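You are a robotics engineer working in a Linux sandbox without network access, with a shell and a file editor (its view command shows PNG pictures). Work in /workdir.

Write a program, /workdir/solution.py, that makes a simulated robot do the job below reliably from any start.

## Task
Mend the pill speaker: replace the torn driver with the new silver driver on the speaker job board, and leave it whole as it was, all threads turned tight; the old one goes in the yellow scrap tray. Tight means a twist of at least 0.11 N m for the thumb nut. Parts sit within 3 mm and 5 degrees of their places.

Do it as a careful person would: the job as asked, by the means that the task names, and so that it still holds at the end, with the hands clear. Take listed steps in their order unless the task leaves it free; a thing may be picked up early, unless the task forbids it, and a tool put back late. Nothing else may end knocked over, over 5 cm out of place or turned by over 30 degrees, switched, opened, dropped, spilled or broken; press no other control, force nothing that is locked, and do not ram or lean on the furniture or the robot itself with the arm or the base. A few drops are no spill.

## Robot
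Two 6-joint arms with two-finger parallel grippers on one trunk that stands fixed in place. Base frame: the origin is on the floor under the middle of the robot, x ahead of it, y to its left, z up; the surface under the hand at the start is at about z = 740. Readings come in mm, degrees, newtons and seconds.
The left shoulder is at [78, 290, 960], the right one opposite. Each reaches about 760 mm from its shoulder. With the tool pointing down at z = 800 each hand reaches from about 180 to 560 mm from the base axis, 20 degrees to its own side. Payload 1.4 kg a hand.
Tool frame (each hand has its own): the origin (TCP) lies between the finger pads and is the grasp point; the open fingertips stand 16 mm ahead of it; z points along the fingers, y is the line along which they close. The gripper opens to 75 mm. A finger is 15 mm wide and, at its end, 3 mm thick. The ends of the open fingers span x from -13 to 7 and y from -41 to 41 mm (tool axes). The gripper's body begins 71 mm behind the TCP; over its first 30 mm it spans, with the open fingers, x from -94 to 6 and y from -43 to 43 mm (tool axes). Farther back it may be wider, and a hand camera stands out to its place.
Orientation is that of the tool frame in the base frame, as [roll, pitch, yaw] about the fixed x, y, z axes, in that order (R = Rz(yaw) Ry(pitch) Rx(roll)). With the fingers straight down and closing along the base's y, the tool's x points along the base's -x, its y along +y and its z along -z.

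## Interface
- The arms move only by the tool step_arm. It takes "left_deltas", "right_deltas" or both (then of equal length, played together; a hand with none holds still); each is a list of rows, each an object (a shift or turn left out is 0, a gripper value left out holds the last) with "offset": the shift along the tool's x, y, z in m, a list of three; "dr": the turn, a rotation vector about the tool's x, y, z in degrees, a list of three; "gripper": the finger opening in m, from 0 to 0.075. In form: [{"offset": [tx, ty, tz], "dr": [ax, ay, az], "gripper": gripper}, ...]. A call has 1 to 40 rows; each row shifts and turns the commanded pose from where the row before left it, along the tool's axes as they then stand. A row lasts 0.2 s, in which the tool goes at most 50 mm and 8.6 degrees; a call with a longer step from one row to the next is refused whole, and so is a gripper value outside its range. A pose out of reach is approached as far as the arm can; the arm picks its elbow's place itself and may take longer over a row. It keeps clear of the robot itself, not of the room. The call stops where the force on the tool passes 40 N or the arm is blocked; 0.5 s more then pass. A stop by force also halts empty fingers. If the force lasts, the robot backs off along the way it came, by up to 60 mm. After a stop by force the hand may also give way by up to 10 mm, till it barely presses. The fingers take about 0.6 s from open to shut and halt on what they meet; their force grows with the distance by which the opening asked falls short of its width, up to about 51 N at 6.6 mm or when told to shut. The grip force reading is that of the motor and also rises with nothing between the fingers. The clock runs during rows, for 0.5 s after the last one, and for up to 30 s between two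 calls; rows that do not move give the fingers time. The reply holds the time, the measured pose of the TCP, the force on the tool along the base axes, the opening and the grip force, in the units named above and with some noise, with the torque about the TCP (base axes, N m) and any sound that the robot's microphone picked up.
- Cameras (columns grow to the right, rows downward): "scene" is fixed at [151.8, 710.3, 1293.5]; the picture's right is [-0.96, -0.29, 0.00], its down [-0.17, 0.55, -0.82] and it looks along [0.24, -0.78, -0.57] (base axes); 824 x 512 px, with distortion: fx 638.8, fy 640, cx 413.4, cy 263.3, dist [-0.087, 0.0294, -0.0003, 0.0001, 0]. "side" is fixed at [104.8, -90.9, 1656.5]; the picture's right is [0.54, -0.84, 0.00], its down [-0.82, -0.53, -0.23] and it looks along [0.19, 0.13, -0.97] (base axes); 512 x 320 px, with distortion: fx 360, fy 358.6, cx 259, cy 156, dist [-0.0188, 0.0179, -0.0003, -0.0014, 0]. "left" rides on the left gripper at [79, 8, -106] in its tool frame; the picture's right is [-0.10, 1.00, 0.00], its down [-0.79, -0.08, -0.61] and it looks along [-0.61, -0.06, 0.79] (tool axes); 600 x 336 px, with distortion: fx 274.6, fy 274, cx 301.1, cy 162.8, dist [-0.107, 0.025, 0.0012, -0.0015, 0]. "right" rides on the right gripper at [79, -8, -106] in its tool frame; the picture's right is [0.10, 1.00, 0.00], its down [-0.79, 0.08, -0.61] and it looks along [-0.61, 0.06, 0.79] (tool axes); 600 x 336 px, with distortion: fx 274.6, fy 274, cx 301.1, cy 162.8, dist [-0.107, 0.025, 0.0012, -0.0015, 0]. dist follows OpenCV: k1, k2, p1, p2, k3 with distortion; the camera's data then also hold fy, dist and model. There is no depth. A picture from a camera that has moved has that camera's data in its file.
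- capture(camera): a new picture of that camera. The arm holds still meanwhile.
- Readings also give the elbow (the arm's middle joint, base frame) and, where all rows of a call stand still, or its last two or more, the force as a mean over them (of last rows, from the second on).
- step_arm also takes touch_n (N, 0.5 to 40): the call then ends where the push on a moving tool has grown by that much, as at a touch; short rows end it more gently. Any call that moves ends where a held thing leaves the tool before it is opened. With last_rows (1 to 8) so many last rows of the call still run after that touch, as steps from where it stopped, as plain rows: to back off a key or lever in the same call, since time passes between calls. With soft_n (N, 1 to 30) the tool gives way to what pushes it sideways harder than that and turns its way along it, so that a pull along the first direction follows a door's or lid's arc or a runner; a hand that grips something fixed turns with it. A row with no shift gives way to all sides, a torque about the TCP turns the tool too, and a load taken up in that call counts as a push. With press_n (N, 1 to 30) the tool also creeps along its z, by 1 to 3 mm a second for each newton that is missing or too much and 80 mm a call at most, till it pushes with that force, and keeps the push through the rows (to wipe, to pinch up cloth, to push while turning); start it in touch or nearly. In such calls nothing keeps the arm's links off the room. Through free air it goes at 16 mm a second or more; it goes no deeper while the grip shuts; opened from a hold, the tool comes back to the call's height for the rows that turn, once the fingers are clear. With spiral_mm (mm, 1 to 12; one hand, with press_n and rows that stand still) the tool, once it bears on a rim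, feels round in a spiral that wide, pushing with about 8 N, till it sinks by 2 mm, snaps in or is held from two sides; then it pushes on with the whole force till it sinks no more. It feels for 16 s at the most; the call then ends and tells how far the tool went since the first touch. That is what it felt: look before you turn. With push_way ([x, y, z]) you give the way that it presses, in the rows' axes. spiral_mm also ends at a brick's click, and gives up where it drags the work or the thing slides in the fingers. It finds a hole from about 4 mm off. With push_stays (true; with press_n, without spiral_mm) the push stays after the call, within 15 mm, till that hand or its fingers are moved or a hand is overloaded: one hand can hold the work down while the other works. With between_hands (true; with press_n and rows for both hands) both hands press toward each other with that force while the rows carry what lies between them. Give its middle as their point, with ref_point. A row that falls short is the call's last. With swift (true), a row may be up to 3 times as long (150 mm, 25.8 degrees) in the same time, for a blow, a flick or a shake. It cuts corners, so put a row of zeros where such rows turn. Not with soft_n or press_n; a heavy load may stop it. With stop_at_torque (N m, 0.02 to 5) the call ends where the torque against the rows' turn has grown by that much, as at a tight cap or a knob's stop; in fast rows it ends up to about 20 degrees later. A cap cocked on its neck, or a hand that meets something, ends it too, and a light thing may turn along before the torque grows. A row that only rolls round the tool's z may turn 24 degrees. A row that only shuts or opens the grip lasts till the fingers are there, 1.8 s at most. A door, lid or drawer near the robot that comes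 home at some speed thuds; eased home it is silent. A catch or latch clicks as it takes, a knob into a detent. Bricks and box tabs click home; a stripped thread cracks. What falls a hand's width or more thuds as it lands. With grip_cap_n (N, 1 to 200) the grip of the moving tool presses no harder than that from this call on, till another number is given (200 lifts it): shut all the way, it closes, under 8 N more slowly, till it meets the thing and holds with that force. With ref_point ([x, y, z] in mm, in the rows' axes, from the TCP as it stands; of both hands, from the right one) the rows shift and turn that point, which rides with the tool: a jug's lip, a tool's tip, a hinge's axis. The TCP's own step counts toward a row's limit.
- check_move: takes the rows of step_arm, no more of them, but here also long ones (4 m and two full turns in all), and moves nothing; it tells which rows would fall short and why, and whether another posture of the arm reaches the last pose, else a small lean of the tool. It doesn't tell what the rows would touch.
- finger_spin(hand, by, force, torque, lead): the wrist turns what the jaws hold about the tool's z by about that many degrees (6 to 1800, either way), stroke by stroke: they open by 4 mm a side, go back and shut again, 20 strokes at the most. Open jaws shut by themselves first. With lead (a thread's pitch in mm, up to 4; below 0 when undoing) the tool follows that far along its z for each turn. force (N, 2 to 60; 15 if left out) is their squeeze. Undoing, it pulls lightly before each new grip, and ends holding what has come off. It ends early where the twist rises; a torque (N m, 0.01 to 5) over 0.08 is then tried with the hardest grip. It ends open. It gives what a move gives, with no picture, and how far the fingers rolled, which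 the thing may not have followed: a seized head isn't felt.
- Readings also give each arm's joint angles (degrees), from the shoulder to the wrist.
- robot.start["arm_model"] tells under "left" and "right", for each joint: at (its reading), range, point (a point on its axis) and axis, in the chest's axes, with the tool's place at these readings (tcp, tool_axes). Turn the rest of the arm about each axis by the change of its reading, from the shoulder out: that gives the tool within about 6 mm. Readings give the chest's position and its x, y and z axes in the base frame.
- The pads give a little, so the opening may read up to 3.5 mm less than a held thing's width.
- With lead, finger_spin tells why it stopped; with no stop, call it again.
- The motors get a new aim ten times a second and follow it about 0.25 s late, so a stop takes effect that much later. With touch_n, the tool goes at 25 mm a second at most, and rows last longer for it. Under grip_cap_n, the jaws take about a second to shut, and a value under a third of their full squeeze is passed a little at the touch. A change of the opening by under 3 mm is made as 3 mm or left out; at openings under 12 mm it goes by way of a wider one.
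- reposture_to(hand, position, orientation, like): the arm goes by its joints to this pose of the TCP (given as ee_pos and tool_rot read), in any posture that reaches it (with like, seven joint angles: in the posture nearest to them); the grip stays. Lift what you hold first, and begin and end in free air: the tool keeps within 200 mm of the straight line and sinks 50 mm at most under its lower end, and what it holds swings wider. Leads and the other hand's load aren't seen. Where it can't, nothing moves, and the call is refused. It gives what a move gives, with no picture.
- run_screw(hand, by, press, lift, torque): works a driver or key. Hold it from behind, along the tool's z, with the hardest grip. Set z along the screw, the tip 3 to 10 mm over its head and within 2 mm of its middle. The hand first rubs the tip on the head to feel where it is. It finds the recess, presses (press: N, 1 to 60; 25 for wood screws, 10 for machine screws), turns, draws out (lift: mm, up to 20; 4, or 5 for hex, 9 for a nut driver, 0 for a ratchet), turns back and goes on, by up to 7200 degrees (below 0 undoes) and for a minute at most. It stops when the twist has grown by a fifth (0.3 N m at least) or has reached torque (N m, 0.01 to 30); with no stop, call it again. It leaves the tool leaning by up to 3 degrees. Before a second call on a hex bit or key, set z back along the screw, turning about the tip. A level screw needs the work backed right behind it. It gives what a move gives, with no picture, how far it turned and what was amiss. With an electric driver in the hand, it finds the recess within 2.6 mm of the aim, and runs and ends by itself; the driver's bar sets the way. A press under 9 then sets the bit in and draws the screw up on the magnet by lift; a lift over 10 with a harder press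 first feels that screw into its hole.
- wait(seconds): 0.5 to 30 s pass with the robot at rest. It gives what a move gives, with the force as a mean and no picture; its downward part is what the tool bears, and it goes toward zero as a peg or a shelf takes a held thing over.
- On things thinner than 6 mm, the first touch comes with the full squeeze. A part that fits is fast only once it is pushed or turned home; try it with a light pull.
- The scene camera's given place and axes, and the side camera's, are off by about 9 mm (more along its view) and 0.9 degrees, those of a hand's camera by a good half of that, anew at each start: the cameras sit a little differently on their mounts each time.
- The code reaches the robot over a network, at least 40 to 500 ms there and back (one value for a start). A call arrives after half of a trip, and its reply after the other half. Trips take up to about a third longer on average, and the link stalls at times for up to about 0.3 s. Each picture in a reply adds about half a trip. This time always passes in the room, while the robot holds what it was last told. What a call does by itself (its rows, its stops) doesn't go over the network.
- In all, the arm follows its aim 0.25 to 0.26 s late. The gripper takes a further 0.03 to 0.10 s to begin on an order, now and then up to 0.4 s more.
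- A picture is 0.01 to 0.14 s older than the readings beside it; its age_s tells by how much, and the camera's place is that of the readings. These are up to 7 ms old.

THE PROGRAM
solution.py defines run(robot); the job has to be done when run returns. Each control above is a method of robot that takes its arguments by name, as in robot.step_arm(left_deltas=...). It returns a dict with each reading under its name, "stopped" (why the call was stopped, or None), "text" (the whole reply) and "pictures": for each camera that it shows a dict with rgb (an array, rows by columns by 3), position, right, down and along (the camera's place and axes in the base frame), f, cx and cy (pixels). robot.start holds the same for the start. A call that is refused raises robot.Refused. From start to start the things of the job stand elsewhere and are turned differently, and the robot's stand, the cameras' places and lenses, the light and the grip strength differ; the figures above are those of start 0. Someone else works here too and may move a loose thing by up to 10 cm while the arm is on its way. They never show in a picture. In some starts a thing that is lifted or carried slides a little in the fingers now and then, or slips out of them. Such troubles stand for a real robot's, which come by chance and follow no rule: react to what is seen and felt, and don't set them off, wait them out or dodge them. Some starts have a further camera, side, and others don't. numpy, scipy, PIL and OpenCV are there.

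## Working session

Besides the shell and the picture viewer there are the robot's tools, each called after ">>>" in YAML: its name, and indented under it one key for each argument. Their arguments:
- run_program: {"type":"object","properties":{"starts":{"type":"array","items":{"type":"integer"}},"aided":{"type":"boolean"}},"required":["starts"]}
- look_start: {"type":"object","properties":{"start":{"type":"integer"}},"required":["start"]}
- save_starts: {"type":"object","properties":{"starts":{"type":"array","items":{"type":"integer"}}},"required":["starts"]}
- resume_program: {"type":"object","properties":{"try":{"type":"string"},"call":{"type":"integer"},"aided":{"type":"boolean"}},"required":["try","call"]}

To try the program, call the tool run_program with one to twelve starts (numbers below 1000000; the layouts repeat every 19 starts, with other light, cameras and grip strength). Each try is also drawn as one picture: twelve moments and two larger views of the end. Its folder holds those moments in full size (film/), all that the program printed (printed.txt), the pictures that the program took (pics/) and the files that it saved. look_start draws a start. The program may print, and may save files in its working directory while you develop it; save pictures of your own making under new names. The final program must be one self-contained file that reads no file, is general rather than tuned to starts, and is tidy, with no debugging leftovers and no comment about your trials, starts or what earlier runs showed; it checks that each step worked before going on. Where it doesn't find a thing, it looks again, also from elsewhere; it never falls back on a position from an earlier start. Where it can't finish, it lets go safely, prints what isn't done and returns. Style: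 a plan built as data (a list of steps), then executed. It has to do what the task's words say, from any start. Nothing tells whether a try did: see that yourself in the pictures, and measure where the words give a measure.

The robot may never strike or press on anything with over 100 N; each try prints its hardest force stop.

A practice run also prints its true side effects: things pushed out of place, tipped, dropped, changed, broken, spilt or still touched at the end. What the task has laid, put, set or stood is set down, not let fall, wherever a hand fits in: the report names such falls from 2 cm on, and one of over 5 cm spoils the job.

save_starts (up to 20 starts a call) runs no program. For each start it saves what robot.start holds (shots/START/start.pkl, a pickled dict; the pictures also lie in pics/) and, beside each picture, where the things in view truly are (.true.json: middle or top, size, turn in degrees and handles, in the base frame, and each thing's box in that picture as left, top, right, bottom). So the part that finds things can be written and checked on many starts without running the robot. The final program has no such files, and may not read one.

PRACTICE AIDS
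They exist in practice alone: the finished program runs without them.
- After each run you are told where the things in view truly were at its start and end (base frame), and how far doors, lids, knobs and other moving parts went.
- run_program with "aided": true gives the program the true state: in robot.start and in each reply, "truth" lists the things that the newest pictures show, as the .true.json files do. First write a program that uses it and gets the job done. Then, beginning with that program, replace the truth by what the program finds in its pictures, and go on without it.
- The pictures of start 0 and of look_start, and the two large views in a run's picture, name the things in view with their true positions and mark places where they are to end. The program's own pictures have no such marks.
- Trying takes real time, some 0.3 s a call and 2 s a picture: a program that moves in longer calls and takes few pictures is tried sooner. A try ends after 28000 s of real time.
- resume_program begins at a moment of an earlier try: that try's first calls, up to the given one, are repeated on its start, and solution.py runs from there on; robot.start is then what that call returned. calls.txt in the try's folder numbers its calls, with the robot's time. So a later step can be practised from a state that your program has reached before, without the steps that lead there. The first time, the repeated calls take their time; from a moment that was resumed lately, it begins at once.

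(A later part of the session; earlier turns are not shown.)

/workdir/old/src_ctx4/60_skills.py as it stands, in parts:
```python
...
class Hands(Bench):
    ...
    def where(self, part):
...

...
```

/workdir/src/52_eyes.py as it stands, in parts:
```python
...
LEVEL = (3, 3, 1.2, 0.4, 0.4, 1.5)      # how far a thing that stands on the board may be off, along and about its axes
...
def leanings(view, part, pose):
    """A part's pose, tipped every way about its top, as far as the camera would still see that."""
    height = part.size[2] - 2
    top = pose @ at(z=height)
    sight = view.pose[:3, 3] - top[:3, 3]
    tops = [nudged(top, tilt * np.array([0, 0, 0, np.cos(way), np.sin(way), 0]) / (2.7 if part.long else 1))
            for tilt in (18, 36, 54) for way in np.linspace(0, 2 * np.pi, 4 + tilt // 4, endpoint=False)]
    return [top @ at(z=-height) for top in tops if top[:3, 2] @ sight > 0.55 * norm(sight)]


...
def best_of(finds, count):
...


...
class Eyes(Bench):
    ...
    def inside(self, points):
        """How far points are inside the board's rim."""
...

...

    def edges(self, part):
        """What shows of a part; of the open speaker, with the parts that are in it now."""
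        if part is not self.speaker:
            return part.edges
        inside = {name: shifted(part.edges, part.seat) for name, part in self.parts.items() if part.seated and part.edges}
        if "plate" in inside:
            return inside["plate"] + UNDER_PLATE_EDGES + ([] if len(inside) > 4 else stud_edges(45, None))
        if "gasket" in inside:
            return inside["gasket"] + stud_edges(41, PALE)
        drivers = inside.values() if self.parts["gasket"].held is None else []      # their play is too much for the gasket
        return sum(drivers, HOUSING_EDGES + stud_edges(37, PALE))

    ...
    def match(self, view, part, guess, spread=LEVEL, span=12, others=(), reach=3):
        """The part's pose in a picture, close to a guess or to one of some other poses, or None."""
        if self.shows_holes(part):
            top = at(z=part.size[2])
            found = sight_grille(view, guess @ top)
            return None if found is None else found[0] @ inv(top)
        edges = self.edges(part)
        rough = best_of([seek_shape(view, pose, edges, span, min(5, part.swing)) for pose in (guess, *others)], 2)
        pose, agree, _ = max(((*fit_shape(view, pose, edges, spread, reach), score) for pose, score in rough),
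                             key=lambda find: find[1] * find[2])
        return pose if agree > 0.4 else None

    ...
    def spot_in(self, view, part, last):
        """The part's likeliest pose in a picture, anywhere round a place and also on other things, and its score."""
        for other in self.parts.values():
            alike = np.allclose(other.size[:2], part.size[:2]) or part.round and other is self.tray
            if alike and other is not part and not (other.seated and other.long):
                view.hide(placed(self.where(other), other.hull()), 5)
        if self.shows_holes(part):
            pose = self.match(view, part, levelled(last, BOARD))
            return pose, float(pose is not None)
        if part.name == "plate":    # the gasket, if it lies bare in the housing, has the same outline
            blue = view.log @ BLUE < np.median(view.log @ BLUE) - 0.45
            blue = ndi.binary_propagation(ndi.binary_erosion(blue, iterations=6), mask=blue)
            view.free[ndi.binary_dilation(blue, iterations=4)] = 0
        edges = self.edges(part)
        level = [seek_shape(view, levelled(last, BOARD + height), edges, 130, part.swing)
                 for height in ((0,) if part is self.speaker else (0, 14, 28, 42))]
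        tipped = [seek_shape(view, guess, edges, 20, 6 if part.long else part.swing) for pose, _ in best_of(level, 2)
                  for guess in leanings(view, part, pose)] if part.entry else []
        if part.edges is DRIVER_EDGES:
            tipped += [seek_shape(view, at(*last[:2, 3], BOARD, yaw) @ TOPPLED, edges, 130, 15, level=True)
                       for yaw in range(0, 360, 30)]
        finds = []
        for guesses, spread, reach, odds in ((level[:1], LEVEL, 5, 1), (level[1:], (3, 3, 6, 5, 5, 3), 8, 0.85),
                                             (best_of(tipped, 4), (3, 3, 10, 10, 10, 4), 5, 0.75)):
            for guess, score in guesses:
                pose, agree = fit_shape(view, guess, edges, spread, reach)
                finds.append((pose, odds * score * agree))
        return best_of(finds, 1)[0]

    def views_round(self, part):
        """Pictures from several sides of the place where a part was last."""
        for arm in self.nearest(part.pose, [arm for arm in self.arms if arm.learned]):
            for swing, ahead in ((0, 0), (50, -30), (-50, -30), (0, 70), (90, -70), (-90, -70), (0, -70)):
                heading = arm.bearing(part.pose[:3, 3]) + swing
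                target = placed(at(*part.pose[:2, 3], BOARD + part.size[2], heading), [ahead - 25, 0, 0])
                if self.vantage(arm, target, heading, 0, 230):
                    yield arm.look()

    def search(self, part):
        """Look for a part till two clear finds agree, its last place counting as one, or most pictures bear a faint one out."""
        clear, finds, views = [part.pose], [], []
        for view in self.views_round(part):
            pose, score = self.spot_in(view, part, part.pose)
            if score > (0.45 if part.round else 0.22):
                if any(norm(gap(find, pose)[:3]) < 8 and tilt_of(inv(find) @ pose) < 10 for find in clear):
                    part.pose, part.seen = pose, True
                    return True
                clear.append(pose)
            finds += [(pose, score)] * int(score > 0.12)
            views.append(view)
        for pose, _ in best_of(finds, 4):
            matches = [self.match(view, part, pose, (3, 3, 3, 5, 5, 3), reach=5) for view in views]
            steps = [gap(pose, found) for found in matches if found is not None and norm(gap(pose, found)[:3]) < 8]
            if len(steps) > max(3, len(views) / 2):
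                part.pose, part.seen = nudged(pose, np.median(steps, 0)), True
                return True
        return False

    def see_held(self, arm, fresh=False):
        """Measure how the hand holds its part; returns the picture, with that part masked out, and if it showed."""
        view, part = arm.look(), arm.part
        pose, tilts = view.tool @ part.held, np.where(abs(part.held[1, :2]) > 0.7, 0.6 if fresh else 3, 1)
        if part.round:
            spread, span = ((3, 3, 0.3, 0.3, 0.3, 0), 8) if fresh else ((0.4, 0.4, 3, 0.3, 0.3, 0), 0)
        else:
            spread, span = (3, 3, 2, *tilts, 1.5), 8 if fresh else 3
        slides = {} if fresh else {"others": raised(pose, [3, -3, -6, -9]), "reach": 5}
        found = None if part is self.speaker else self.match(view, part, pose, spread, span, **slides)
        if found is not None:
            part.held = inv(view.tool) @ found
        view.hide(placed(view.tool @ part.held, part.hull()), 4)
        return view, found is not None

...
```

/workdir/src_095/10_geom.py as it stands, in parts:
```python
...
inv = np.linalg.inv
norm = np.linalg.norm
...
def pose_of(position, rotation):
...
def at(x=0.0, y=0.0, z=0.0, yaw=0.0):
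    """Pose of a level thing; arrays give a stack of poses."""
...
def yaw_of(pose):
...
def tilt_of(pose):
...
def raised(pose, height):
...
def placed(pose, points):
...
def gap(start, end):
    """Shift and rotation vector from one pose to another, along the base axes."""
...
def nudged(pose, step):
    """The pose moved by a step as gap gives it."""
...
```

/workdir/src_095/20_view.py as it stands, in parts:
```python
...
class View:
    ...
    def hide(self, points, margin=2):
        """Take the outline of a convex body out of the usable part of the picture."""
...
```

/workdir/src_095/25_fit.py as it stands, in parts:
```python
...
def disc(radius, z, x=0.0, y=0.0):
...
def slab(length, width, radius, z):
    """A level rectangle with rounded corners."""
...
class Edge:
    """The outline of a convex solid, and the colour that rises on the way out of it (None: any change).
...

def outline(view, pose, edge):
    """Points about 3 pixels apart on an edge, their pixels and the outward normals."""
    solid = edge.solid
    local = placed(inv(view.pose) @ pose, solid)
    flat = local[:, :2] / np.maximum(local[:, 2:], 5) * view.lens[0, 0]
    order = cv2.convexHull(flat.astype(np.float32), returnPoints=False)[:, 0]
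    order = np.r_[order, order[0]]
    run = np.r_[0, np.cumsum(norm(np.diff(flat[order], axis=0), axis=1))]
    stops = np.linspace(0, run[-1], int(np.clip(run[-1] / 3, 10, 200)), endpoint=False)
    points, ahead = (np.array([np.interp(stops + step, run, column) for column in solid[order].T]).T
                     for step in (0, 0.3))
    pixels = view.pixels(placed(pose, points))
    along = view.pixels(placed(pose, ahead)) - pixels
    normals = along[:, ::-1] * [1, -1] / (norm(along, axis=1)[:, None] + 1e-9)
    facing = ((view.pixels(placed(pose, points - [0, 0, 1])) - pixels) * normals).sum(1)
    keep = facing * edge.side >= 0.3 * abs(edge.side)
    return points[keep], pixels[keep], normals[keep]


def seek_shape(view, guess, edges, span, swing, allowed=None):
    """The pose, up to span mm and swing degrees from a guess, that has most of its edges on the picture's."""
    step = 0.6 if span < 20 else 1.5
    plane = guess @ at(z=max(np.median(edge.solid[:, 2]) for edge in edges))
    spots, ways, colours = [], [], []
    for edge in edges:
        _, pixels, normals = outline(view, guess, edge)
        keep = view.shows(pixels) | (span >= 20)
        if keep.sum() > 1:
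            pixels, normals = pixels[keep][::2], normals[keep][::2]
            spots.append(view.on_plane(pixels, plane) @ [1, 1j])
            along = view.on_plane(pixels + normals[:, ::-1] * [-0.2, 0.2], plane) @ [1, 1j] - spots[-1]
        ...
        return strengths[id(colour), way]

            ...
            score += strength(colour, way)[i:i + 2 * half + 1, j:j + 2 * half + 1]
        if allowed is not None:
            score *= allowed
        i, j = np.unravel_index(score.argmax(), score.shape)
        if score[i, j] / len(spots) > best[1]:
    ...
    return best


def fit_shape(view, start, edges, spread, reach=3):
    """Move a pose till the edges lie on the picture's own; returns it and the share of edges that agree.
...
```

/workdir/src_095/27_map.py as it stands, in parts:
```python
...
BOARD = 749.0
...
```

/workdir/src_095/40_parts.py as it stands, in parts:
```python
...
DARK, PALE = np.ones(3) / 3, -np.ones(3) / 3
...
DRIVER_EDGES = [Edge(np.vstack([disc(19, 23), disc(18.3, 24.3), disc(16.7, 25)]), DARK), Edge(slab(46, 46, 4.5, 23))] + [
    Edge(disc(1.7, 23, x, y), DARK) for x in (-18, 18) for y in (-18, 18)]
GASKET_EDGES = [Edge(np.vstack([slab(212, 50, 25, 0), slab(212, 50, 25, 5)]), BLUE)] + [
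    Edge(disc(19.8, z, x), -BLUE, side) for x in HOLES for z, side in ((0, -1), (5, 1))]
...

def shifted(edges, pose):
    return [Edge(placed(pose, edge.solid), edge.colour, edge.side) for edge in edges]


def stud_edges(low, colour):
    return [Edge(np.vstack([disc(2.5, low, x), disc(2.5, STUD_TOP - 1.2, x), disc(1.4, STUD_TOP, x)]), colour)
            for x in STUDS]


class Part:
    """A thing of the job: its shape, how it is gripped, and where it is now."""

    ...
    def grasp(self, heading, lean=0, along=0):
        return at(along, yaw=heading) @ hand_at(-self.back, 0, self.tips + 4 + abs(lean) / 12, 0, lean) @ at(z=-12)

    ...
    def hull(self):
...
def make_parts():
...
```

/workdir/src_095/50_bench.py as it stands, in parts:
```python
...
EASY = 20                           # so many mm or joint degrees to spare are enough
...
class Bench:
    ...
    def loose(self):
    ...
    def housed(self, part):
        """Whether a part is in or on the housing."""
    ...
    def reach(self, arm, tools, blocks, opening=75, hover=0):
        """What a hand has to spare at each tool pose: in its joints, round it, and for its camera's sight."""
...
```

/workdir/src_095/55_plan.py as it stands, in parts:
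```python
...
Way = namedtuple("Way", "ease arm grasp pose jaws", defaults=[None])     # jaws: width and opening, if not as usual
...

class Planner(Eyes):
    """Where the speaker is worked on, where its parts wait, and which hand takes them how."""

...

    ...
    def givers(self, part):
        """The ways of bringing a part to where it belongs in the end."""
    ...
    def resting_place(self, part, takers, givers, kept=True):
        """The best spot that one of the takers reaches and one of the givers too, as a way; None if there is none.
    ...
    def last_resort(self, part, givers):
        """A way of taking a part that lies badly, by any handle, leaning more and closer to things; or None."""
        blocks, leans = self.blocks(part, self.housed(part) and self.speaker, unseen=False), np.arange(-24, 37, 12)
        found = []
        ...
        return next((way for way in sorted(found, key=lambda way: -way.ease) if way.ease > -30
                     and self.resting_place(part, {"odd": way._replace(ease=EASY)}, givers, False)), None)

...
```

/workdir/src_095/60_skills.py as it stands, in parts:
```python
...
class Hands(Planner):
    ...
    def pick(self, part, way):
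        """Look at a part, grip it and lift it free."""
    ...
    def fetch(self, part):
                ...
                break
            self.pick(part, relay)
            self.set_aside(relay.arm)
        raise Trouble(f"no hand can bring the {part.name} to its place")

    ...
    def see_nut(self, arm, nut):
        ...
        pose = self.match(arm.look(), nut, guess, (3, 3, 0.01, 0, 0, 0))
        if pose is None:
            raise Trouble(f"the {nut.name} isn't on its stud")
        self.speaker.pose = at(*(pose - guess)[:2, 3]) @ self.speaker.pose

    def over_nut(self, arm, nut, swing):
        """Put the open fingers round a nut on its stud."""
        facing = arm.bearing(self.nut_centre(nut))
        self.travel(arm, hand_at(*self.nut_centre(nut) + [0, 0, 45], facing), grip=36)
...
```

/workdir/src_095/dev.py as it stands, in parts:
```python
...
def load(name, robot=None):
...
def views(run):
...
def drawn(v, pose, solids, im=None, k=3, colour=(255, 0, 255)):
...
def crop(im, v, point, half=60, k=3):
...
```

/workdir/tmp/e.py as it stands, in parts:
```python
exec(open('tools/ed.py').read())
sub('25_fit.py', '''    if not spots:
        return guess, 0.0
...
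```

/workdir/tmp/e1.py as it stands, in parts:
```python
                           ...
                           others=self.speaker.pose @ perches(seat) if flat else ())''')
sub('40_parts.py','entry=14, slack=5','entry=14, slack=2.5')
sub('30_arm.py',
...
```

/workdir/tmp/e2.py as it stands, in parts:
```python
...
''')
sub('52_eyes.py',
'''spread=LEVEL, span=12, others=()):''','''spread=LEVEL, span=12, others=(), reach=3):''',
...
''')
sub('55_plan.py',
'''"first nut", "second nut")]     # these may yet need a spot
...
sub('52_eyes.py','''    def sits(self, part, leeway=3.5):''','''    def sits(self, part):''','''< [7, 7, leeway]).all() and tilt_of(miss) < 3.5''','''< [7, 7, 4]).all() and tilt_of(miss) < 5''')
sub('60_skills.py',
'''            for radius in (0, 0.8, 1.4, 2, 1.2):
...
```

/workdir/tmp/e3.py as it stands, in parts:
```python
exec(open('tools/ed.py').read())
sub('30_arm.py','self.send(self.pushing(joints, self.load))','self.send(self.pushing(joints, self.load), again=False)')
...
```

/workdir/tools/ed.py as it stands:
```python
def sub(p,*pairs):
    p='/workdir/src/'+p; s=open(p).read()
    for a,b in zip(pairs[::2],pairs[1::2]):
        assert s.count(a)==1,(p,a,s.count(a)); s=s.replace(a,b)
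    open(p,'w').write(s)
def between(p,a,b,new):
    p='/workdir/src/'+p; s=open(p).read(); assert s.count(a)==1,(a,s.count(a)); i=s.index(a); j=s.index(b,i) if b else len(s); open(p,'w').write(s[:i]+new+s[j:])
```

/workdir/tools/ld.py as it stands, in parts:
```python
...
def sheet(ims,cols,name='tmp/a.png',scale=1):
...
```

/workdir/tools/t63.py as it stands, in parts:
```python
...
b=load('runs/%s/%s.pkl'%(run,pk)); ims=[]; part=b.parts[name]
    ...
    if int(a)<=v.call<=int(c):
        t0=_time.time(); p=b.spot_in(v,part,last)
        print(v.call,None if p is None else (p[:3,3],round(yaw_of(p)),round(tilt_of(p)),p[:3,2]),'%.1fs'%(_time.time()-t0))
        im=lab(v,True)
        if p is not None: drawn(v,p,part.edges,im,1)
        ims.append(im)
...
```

View /workdir/tmp/a.png

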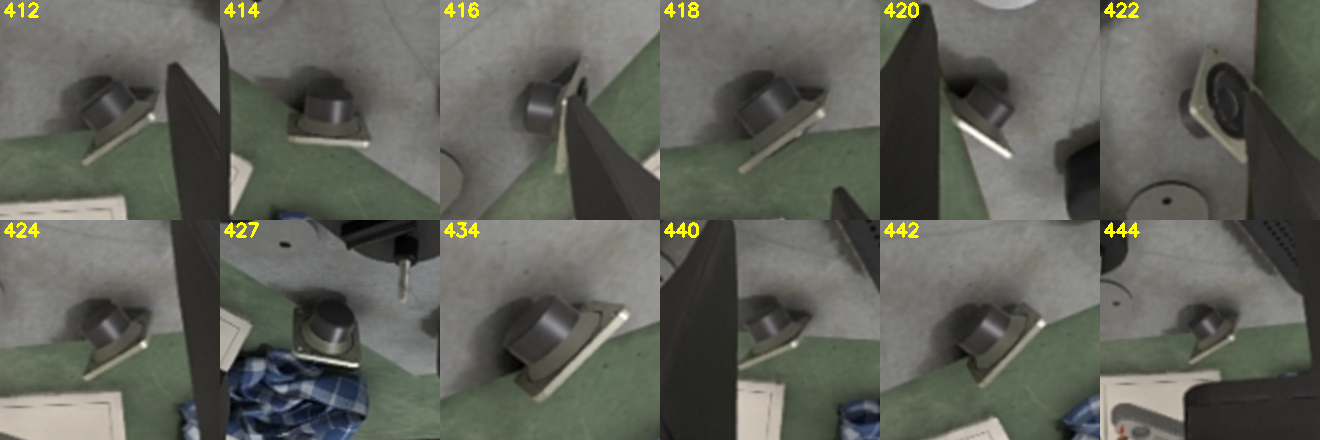

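```bash
cd /workdir && python - <<'E'
exec(open('tools/ed.py').read())
sub('40_parts.py','''def shifted(edges, pose):
    return [Edge(placed(pose, edge.solid), edge.colour, edge.side) for edge in edges]


''','''def shifted(edges, pose):
    return [Edge(placed(pose, edge.solid), edge.colour, edge.side) for edge in edges]


# A driver that has fallen on its side rests on its magnet and its flange.
TOPPLED = nudged(at(), np.array([-11, 0, 11.7, 0, 64, 0]))
TOPPLED_EDGES = shifted([Edge(np.vstack([disc(13, 0), disc(13, 13)]), DARK),
                         Edge(np.vstack([slab(46, 46, 4.5, 20), slab(46, 46, 4.5, 23)]))], TOPPLED)


''')
sub('52_eyes.py','''        if part.edges is DRIVER_EDGES:
            tipped += [seek_shape(view, at(*last[:2, 3], BOARD, yaw) @ TOPPLED, edges, 130, 15, level=True)
                       for yaw in range(0, 360, 30)]
        finds = []
''','''        finds = []
''','''        return best_of(finds, 1)[0]
''','''        if "driver" in part.name and best_of(finds, 1)[0][1] < 0.35:
            for guess, score in best_of([seek_shape(view, at(*last[:2, 3], BOARD, yaw), TOPPLED_EDGES, 130, 15)
                                         for yaw in range(0, 360, 30)], 4):
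                guess, score = seek_shape(view, guess, TOPPLED_EDGES, 15, 15)
                pose, agree = fit_shape(view, guess, TOPPLED_EDGES, (3, 3, 3, 2, 2, 5), 5)
                finds.append((pose @ TOPPLED, 0.75 * score * agree))
        return best_of(finds, 1)[0]
''','''        edges = self.edges(part)
        rough = best_of([seek_shape(view, pose, edges, span, min(5, part.swing)) for pose in (guess, *others)], 2)
''','''        toppled = "driver" in part.name and tilt_of(guess @ inv(TOPPLED)) < 10
        edges, lie = (TOPPLED_EDGES, TOPPLED) if toppled else (self.edges(part), at())
        rough = best_of([seek_shape(view, pose @ inv(lie), edges, span, min(5, part.swing)) for pose in (guess, *others)], 2)
''','''        return pose if agree > 0.4 else None''','''        return pose @ lie if agree > 0.4 else None''')
sub('55_plan.py','np.arange(-24, 37, 12)','np.arange(-36, 49, 12)')
s=open('tools/t63.py').read().replace("p=b.spot_in(v,part,last)","p,sc=b.spot_in(v,part,last)").replace("print(v.call,","print(v.call,'%.2f'%sc,").replace("drawn(v,p,part.edges,im,1)","drawn(v,p@inv(TOPPLED),TOPPLED_EDGES,im,1) if tilt_of(p)>58 else drawn(v,p,part.edges,im,1)")
open('tools/t63.py','w').write(s)
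E
grep -A1 "search c4.. t.* new driver" runs/081_start69/log.txt | head -4; python tools/t63.py 081_start69 end "new driver" 411 427 $(grep -A1 "search c4.. t.* new driver" runs/081_start69/log.txt | sed -n 2p | sed 's/.*\[//; s/\]//')
```

```text
  search c410 t872 new driver
    -> False cpu 8.9 [484.4 299.1 824. ] 121
--
  search c469 t986 new driver
412 0.14 (array([424.44, 224.18, 789.21]), 94, 4, array([-0.04, -0.05,  1.  ])) 3.0s
414 0.18 (array([358.76, 310.26, 759.86]), 121, 64, array([-0.47,  0.76,  0.44])) 2.6s
416 0.14 (array([503.13, 232.43, 748.76]), 92, 0, array([ 0., -0.,  1.])) 2.9s
418 0.12 (array([457.44, 189.8 , 760.96]), 2, 58, array([0.85, 0.05, 0.53])) 2.6s
420 0.19 (array([439.39, 216.89, 759.61]), 95, 65, array([-0.05,  0.9 ,  0.42])) 3.3s
422 0.14 (array([430.16, 200.04, 749.83]), 96, 0, array([-0., -0.,  1.])) 2.6s
424 0.11 (array([517.77, 331.07, 749.32]), 167, 0, array([ 0., -0.,  1.])) 2.6s
427 0.15 (array([417.63, 192.24, 773.26]), 95, 2, array([ 0.03, -0.  ,  1.  ])) 3.5s
```

View /workdir/tmp/a.png

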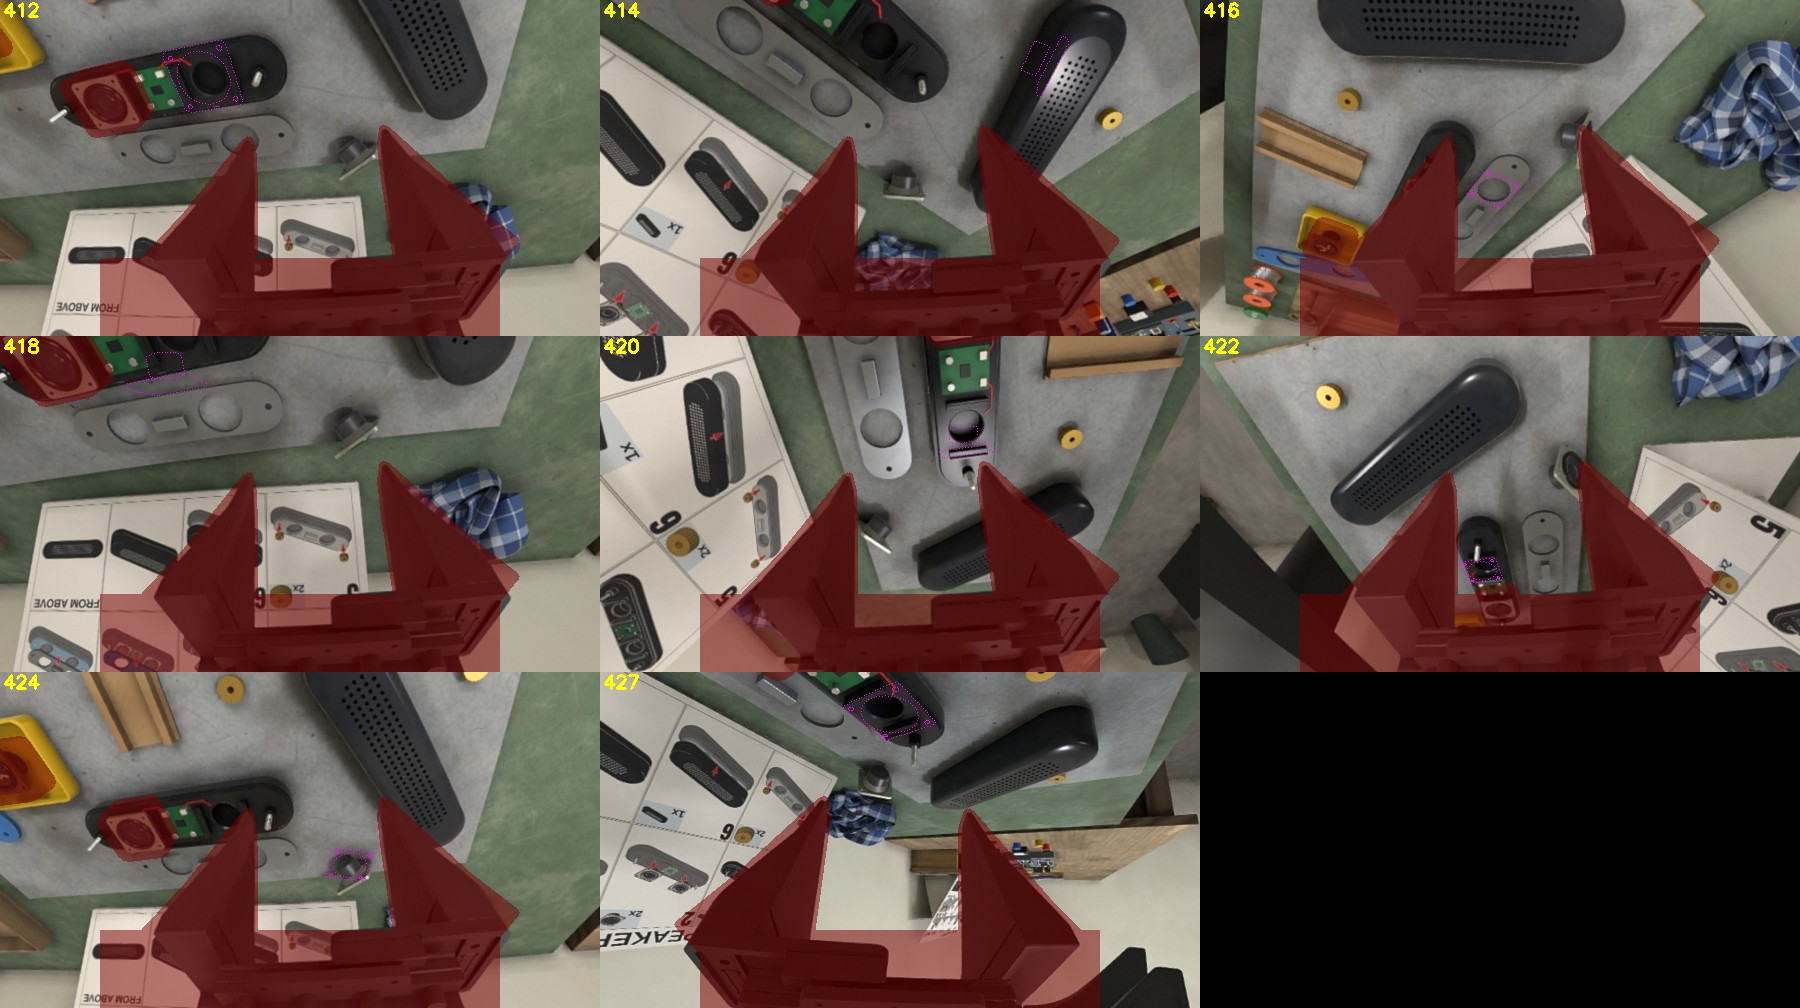

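```bash
cd /workdir && cat > tools/t72.py <<'E'
exec(open('/workdir/tools/ld.py').read())
V={v.call:v for v in views('081_start69') if 407<=v.call<=445}; ims=[]
g0=at(533,334,749,39); 
for c in (412,414,416,418,420,422,427,434):
    v=V[c]; g,s=seek_shape(v,g0,TOPPLED_EDGES,15,15); q,ag=fit_shape(v,g,TOPPLED_EDGES,(3,3,3,2,2,5),5)
    print(c,q[:3,3],round(yaw_of(q)),'%.2f %.2f'%(s,ag))
    ims.append(crop(drawn(v,q,TOPPLED_EDGES,None,4),v,g0[:3,3]+[0,0,15],42,4))
sheet(ims,4)
E
python tools/t72.py
```

```text
412 [532.62 334.3  747.77] 40 0.31 0.53
414 [531.97 330.33 748.88] 38 0.31 0.47
416 [533.54 335.06 749.45] 39 0.32 0.62
418 [531.91 333.36 748.44] 39 0.34 0.52
420 [535.39 332.01 747.84] 37 0.40 0.55
422 [534.28 335.89 748.46] 40 0.46 0.66
427 [530.6  329.55 748.57] 40 0.42 0.77
434 [535.17 333.17 746.59] 39 0.37 0.46
```

View /workdir/tmp/a.png

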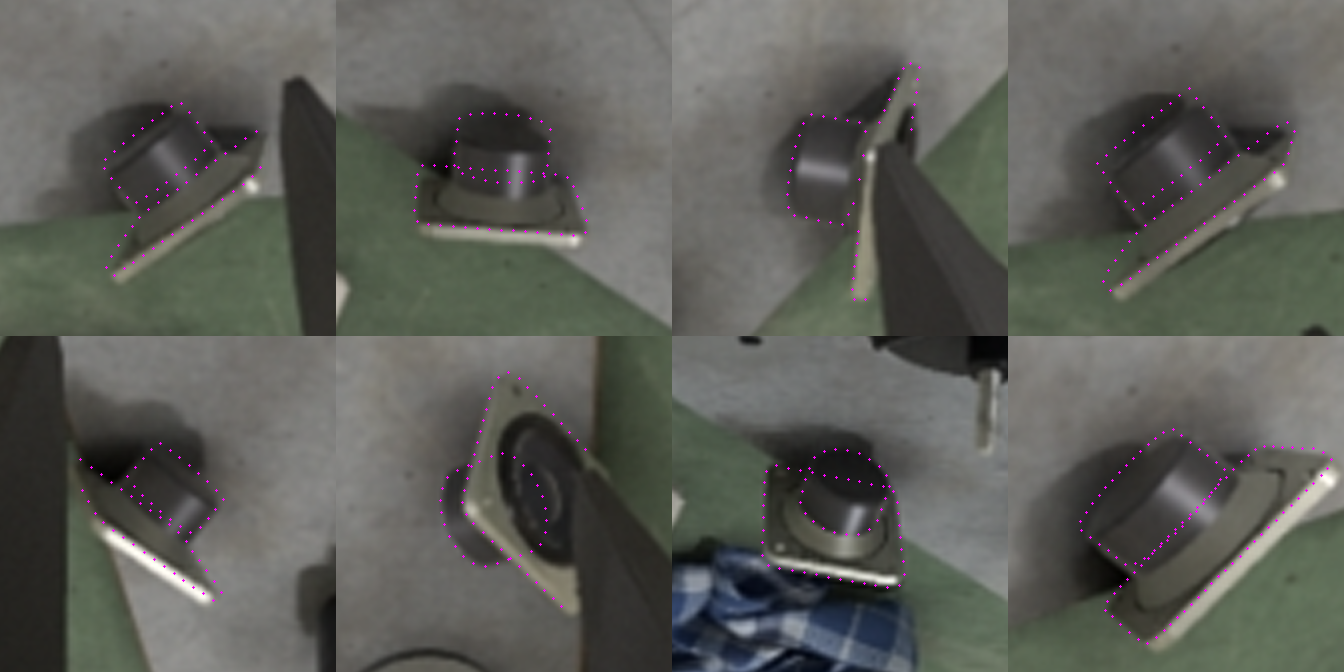

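```bash
cd /workdir && python - <<'E'
exec(open('tools/ed.py').read())
sub('40_parts.py','disc(13, 0), disc(13, 13)','disc(13, 0), disc(13, 15)')
between('52_eyes.py','''        if "driver" in part.name and best_of(finds, 1)[0][1] < 0.35:''','''    def views_round''','''        return best_of(finds, 1)[0]

    def spot_toppled(self, view, driver):
        """The likeliest poses of a driver that lies on its side, clear of the other parts, and their scores."""
        for other in self.loose():
            if other is not driver:
                view.hide(placed(other.pose, other.hull()), 3)
        guesses = [seek_shape(view, at(*driver.pose[:2, 3], BOARD, yaw), TOPPLED_EDGES, 130, 10) for yaw in range(0, 360, 24)]
        for guess, _ in best_of(guesses, 2):
            guess, score = seek_shape(view, guess, TOPPLED_EDGES, 15, 15)
            pose, agree = fit_shape(view, guess, TOPPLED_EDGES, (3, 3, 3, 2, 2, 5), 5)
            yield pose @ TOPPLED, score * agree

''')
between('52_eyes.py','''    def search(self, part):''','''    def see_held(''','''    def borne_out(self, part, finds, views):
        """Of some faint finds of a tipped part, the one that the most pictures show, if more than half do."""
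        best = max(3, len(views) / 2), None
        for pose, _ in best_of([find for find in finds if find[1] > 0.12 and tilt_of(find[0]) > 15], 6):
            matches = [self.match(view, part, pose, (3, 3, 3, 4, 4, 3), reach=5) for view in views]
            steps = [gap(pose, found) for found in matches if found is not None and norm(gap(pose, found)[:3]) < 8]
            if len(steps) > best[0]:
                best = len(steps), nudged(pose, np.median(steps, 0))
        return best[1]

    def search(self, part):
        """Look for a part from several sides till two clear finds agree; the place where it was last counts as one."""
        clear, finds, views = [part.pose], [], []
        for view in self.views_round(part):
            pose, score = self.spot_in(view, part, part.pose)
            if score > (0.45 if part.round else 0.22):
                if any(norm(gap(find, pose)[:3]) < 8 and tilt_of(inv(find) @ pose) < 10 for find in clear):
                    break
                clear.append(pose)
            finds.append((pose, score))
            views.append(view)
        else:
            pose = self.borne_out(part, finds, views)
            if pose is None and "driver" in part.name:
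                pose = self.borne_out(part, [find for view in views for find in self.spot_toppled(view, part)], views)
        if pose is not None:
            part.pose, part.seen = pose, True
        return pose is not None

''')
E
cat > tools/t73.py <<'E'
exec(open('tools/ld.py').read())
run,pk,name,a,c=sys.argv[1:6]; last=at(*map(float,sys.argv[6:10]))
b=load('runs/%s/%s.pkl'%(run,pk)); part=b.parts[name]; part.pose=last
for k,q in make_parts().items(): b.parts[k].edges=q.edges; b.parts[k].flat=q.flat
V=[v for v in views(run) if int(a)<=v.call<=int(c)]
b.views_round=lambda p:V
m=b.match; seen={}
def mm(view,part,pose,*a,**k):
    r=m(view,part,pose,*a,**k); key=str(pose[:3,3].round())+'%d'%tilt_of(pose); seen[key]=seen.get(key,0)+int(r is not None and norm(gap(pose,r)[:3])<8); return r
b.match=mm
t0=_time.time(); print(b.search(part),part.pose[:3,3],part.pose[:3,2],len(V),'%.0fs'%(_time.time()-t0),seen)
w=b.last_resort(part,b.givers(part)); print(w and (w.ease,w.arm.side,(part.pose@w.grasp)[:3,2]))
E
python tools/t73.py 081_start69 end "new driver" 411 431 484.4 299.1 824 121; python tools/t73.py 087_start78 end "first nut" 222 249 370.3 145.4 823.8 -46
```

```text
True [525.49 326.81 759.36] [0.69 0.56 0.47] 10 24s {'[439. 215. 757.]33': 2, '[526. 325. 759.]61': 8, '[526. 325. 760.]61': 7, '[578. 221. 760.]58': 2, '[657. 287. 761.]61': 3, '[630. 394. 763.]63': 1, '[546. 347. 762.]65': 1}
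None
True [380.5  165.16 793.6 ] [ 0.6  -0.06  0.8 ] 14 3s {'[381. 164. 792.]38': 13, '[389. 155. 779.]31': 2, '[385. 163. 779.]38': 3, '[377. 187. 777.]38': 1, '[392. 169. 792.]52': 11, '[395. 180. 778.]37': 4}
(np.float64(17.270739334394136), 'left', array([-0.22,  0.08, -0.97]))
```

```bash
cd /workdir && cat > tools/t74.py <<'E'
exec(open('tools/ld.py').read())
b=load('runs/081_start69/end.pkl'); part=b.parts['new driver']; self=b; b.barred=[]
for k,q in make_parts().items(): b.parts[k].edges=q.edges; b.parts[k].flat=q.flat
G=b.givers(part)
for xy in ((533,334),(330,200)):
  for yaw in range(39,360,60):
    part.pose=at(*xy,749,yaw)@TOPPLED
    blocks, leans = self.blocks(part, unseen=False), np.arange(-72, 85, 12)
    out=[]
    for arm,h in product(b.arms,(0,180)):
        tools=part.pose@np.array([part.grasp(h,l) for l in leans]); e=b.reach(arm,tools,blocks,59,part.hover)
        if e.max()>0: out.append('%s%d:%s'%(arm.side[0],h,leans[e>0][[0,-1]]))
    w=b.last_resort(part,G); print(xy,yaw,out,w and round(w.ease))
for l in (-48,-36,-24,-12,24,36,42,48): 
    w=b.resting_place(part,{'o':Way(20,b.left,part.grasp(0,l),None)},G,False); print(l,w and round(w.ease),end='; ')
E
python tools/t74.py
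```

```text
(533, 334) 39 ['l0:[72 84]'] None
(533, 334) 99 ['l0:[48 84]', 'l180:[-72 -12]'] 18
(533, 334) 159 ['l180:[-60 -24]'] 18
(533, 334) 219 ['l180:[-60 -36]'] 18
(533, 334) 279 ['l0:[24 84]', 'l180:[-72 -24]'] 17
(533, 334) 339 ['l0:[72 84]'] None
(330, 200) 39 ['l0:[60 72]', 'l180:[-72 -60]'] None
(330, 200) 99 ['l0:[36 72]', 'l180:[-72 -24]'] 10
(330, 200) 159 ['l180:[-72 -60]'] None
(330, 200) 219 ['l0:[60 72]', 'l180:[-72 -60]'] None
(330, 200) 279 ['l0:[60 84]', 'l180:[-72 -72]', 'r180:[-12 -12]'] 0
(330, 200) 339 ['l0:[60 72]'] None
-48 4; -36 20; -24 20; -12 20; 24 20; 36 20; 42 20; 48 20; 
```

```bash
cd /workdir && grep -n "seek_shape\|allowed" src/*.py | cut -c1-140; python - <<'E'
exec(open('tools/ed.py').read())
sub('40_parts.py','''def shifted(edges, pose):
    return [Edge(placed(pose, edge.solid), edge.colour, edge.side) for edge in edges]


# A driver that has fallen on its side rests on its magnet and its flange.
TOPPLED = nudged(at(), np.array([-11, 0, 11.7, 0, 64, 0]))
TOPPLED_EDGES = shifted([Edge(np.vstack([disc(13, 0), disc(13, 15)]), DARK),
                         Edge(np.vstack([slab(46, 46, 4.5, 20), slab(46, 46, 4.5, 23)]))], TOPPLED)


''','','''GASKET_EDGES = [''','''TOPPLED = nudged(at(), np.array([-11, 0, 11.7, 0, 64, 0]))      # a driver that lies on its magnet and its flange
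TOPPLED_EDGES = [Edge(np.vstack([disc(13, 0), disc(13, 15)]), DARK), Edge(np.vstack([slab(46, 46, 4.5, z) for z in (20, 23)]))]
GASKET_EDGES = [''')
sub('25_fit.py','''def outline(view''','''def shifted(edges, pose):
    return [Edge(placed(pose, edge.solid), edge.colour, edge.side) for edge in edges]


def outline(view''','''def seek_shape(view, guess, edges, span, swing, allowed=None):''','''def seek_shape(view, guess, edges, span, swing):''','''        if allowed is not None:
            score *= allowed
''','','''    step = 0.6 if span < 20 else 1.5
''','''    if tilt_of(guess) > 56:     # a thing on its side shifts and turns on the level
        lie = pose_of(0, guess[:3, :3])
        pose, score = seek_shape(view, guess @ lie.T, shifted(edges, lie), span, swing)
        return pose @ lie, score
    step = 0.6 if span < 20 else 1.5
''')
sub('52_eyes.py','''        toppled = "driver" in part.name and tilt_of(guess @ inv(TOPPLED)) < 10
        edges, lie = (TOPPLED_EDGES, TOPPLED) if toppled else (self.edges(part), at())
        rough = best_of([seek_shape(view, pose @ inv(lie), edges,''','''        edges = TOPPLED_EDGES if "driver" in part.name and tilt_of(guess) > 56 else self.edges(part)
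        rough = best_of([seek_shape(view, pose, edges,''','return pose @ lie if agree','return pose if agree',
'''        guesses = [seek_shape(view, at(*driver.pose[:2, 3], BOARD, yaw), TOPPLED_EDGES, 130, 10) for yaw in range(0, 360, 24)]
        for guess, _ in best_of(guesses, 2):''','''        guesses = at(*driver.pose[:2, 3], BOARD, np.arange(0, 360, 24)) @ TOPPLED
        for guess, _ in best_of([seek_shape(view, guess, TOPPLED_EDGES, 130, 10) for guess in guesses], 2):''','(3, 3, 3, 2, 2, 5), 5)','(3, 3, 3, 4, 2, 3), 5)','yield pose @ TOPPLED,','yield pose,',
'''    height = part.size[2] - 2
    top = pose''','''    height, tilts = (5, (22, 45, 68, 90)) if part.round else (part.size[2] - 2, (18, 36, 54))
    top = pose''','for tilt in (18, 36, 54) for way','for tilt in tilts for way','for top in tops if top[:3, 2] @ sight','for top in tops if part.round or top[:3, 2] @ sight')
sub('55_plan.py','''class Planner(Eyes):''','''def righted(grasp):
    """A grasp at no more lean than the hand can have over the board; the part tips upright as it is let go."""
    lean = np.degrees(np.arctan2(-grasp[2, 0], -grasp[2, 2]))
    return grasp @ nudged(at(z=12), np.array([0, 0, 0, 0, lean - np.clip(lean, -36, 44), 0])) @ at(z=-12)


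class Planner(Eyes):''','''        blocks, leans = self.blocks(part, self.housed(part) and self.speaker, unseen=False), np.arange(-36, 49, 12)
        found = []
''','''        blocks, found = self.blocks(part, self.housed(part) and self.speaker, unseen=False), []
        leans = np.arange(-72, 97, 12) if tilt_of(self.where(part)) > 40 else np.arange(-24, 37, 12)
''','''way._replace(ease=EASY)}, givers''','''Way(EASY, way.arm, righted(way.grasp), None)}, givers''')
sub('60_skills.py','''            self.pick(part, relay)
''','''            self.pick(part, relay)
            part.held = inv(righted(inv(part.held)))
''')
E
python tools/t73.py 081_start69 end "new driver" 411 431 484.4 299.1 824 121; python tools/t73.py 087_start78 end "first nut" 222 249 370.3 145.4 823.8 -46; grep -A1 "search c.* first nut" runs/087_start82/log.txt | tail -8; python - <<'E'
exec(open('/workdir/tools/ld.py').read())
print([(v.call,x['centre'],x['tilt']) for v in views('087_start82')[-60::12] for x in v.truth if 'nut' in x['name'] and x['centre'][2]<770])
E
```

```text
src/25_fit.py:45:def seek_shape(view, guess, edges, span, swing, allowed=None):
src/25_fit.py:83:        if allowed is not None:
src/25_fit.py:84:            score *= allowed
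src/52_eyes.py:221:                pose, score = seek_shape(view, guess, part.edges, 25, part.swing)
src/52_eyes.py:251:        rough = best_of([seek_shape(view, pose @ inv(lie), edges, span, min(5, part.swing)) for pose in (guess, *others)]
src/52_eyes.py:289:        level = [seek_shape(view, levelled(last, BOARD + height), edges, 130, part.swing)
src/52_eyes.py:291:        tipped = [seek_shape(view, guess, edges, 20, 6 if part.long else part.swing) for pose, _ in best_of(level, 2)
src/52_eyes.py:306:        guesses = [seek_shape(view, at(*driver.pose[:2, 3], BOARD, yaw), TOPPLED_EDGES, 130, 10) for yaw in range(0, 360,
src/52_eyes.py:308:            guess, score = seek_shape(view, guess, TOPPLED_EDGES, 15, 15)
True [524.71 325.95 759.66] [0.69 0.56 0.46] 10 24s {'[439. 215. 757.]33': 2, '[526. 324. 760.]61': 7, '[625. 406. 764.]63': 1, '[606. 434. 759.]63': 0, '[546. 347. 761.]65': 0, '[579. 157. 758.]57': 2}
(np.float64(15.145523818051387), 'left', array([ 0.12,  0.11, -0.99]))
True [388.36 168.46 791.47] [-0.57 -0.53  0.63] 14 6s {'[381. 163. 792.]43': 9, '[381. 171. 792.]46': 6, '[385. 162. 781.]79': 3, '[392. 163. 782.]68': 3, '[385. 151. 781.]66': 2, '[391. 167. 793.]51': 11}
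(np.float64(18.74442732819543), 'left', array([ 0.57,  0.53, -0.63]))
  search c640 t1452 first nut
      c656 reset right lag [ 0.1  3.5 -4.6  2.9 -0.8 -0.6]
[(620, [514.0, 283.0, 759.0], 90), (646, [514.0, 283.0, 759.0], 90), (677, [514.0, 283.0, 759.0], 90), (712, [514.0, 283.0, 759.0], 90)]
```

```bash
cd /workdir && python - <<'E'
exec(open('tools/ed.py').read())
sub('52_eyes.py','''        edges = TOPPLED_EDGES if "driver" in part.name and tilt_of(guess) > 56 else self.edges(part)
''','''        edges = self.edges(part, tilt_of(guess))
''','''    def edges(self, part):''','''    def edges(self, part, tilt=0):''','''        if part is not self.speaker:
            return part.edges
''','''        if part is not self.speaker:
            return TOPPLED_EDGES if "driver" in part.name and tilt > 56 else part.edges
''')
between('52_eyes.py','''    def borne_out(''','''    def search(''','''    def borne_out(self, part, finds, views):
        """Of some faint finds of a tipped part, the one that all the pictures together show best, or None."""
        results = [(None, 0.36)]
        for pose, _ in best_of([find for find in finds if find[1] > 0.12 and tilt_of(find[0]) > 15], 8):
            edges = self.edges(part, tilt_of(pose))
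            for spread in ((3, 3, 3, 8, 8, 3), LEVEL):
                fits = [fit_shape(view, seek_shape(view, pose, edges, 8, 0)[0], edges, spread, 5) for view in views]
                pose = nudged(pose, np.median([gap(pose, found) for found, _ in fits], 0))
            results.append((pose, np.mean([agree for _, agree in fits])))
        return best_of(results, 1)[0][0]

''')
s=open('tools/t73.py').read().replace("t0=_time","bo=best_of\ndef best_of(f,n):\n    if f and f[0][0] is None: [print('  ',p[:3,3],p[:3,2],'%.2f'%s) for p,s in f[1:]]\n    return bo(f,n)\nt0=_time")
open('tools/t73.py','w').write(s)
E
python tools/t73.py 081_start69 end "new driver" 411 431 484.4 299.1 824 121; python tools/t73.py 087_start78 end "first nut" 222 249 370.3 145.4 823.8 -46;  python tools/t73.py 087_start82 end "first nut" 641 660 490 250 794 0; grep -n "c6[345]. \|TROUBLE" runs/087_start82/log.txt | cut -c1-170 | head -30
```

```text
   [441.23 215.37 757.85] [ 0.1  -0.55  0.83] 0.23
   [525.05 325.73 759.68] [0.69 0.55 0.48] 0.46
   [624.52 407.1  764.19] [ 0.16 -0.88  0.44] 0.12
   [607.06 434.37 758.93] [-0.51 -0.74  0.44] 0.11
   [543.14 344.16 760.58] [-0.79 -0.53  0.32] 0.26
   [580.01 157.27 758.18] [ 0.85 -0.04  0.53] 0.18
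True [525.05 325.73 759.68] [0.69 0.55 0.48] 10 25s {}
(np.float64(15.134898889908555), 'left', array([ 0.14,  0.12, -0.98]))
   [378.58 163.89 794.17] [0.65 0.04 0.76] 0.55
   [384.37 170.64 790.25] [ 0.3  -0.64  0.71] 0.43
   [382.34 168.21 783.32] [ 0.98 -0.08  0.2 ] 0.39
   [394.51 168.74 783.55] [-0.92  0.01  0.38] 0.41
   [390.62 156.33 781.9 ] [0.36 0.84 0.4 ] 0.32
   [388.68 168.53 791.35] [-0.55 -0.53  0.64] 0.51
   [380.35 161.61 794.25] [0.74 0.62 0.25] 0.50
   [391.68 187.92 766.46] [0.86 0.3  0.4 ] 0.22
True [378.58 163.89 794.17] [0.65 0.04 0.76] 14 7s {}
(np.float64(17.495163453069235), 'left', array([-0.28, -0.03, -0.96]))
True [518.82 290.34 753.98] [-0.31 -0.95 -0.09] 8 1s {}
(np.float64(19.995082554560565), 'left', array([0.31, 0.95, 0.09]))
268:   TROUBLE the first nut isn't on its stud  @ put_in:2033/screw:1952/swing_back:1883/see_nut:1861
282:   TROUBLE the speaker isn't where it was  @ put_in:2033/screw:1939/over_nut:1868/see:1267
298:   TROUBLE the speaker isn't where it was  @ put_in:2033/screw:1939/over_nut:1868/see:1267
310:  reallot c635 t1439
312:  screw c635 t1439 first nut
313:      c638 l speaker  [479.  168.8 750. ] 72.6 d [ 2.9  1.7  1.  -0.  -0.2  0.1] ag 0.50
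314:      c640 l first nut NONE [512.6 255.9 797.7] 72.6 d [ 5.9 -1.4  0.   0.   0.   0. ] ag 0.24
315:   TROUBLE the first nut isn't on its stud  @ put_in:2033/screw:1939/over_nut:1871/see_nut:1861
316:  search c640 t1452 first nut
317:      c656 reset right lag [ 0.1  3.5 -4.6  2.9 -0.8 -0.6]
335:   TROUBLE the speaker isn't where it was  @ put_in:2033/screw:1939/over_nut:1868/see:1267
352:   TROUBLE the speaker isn't where it was  @ put_in:2033/screw:1939/over_nut:1868/see:1267
```

```bash
cd /workdir && python - <<'E'
exec(open('tools/ed.py').read())
sub('40_parts.py','self.tips + 4 + abs(lean) / 12','self.tips + 4 + min(3, abs(lean) / 12)')
sub('52_eyes.py','''        if pose is not None:
            part.pose, part.seen = pose, True
        return pose is not None
''','''        if pose is None:
            return False
        height = placed(pose, part.hull())[:, 2].min() - BOARD
        on_board = part.round and height < 6 and self.inside(pose[:3, 3]) > 0
        part.pose, part.seen = raised(pose, -height * on_board), True
        return True
''')
E
cp -r src src_096; python tools/build.py exp/full.py
```

```text
(no output)
```

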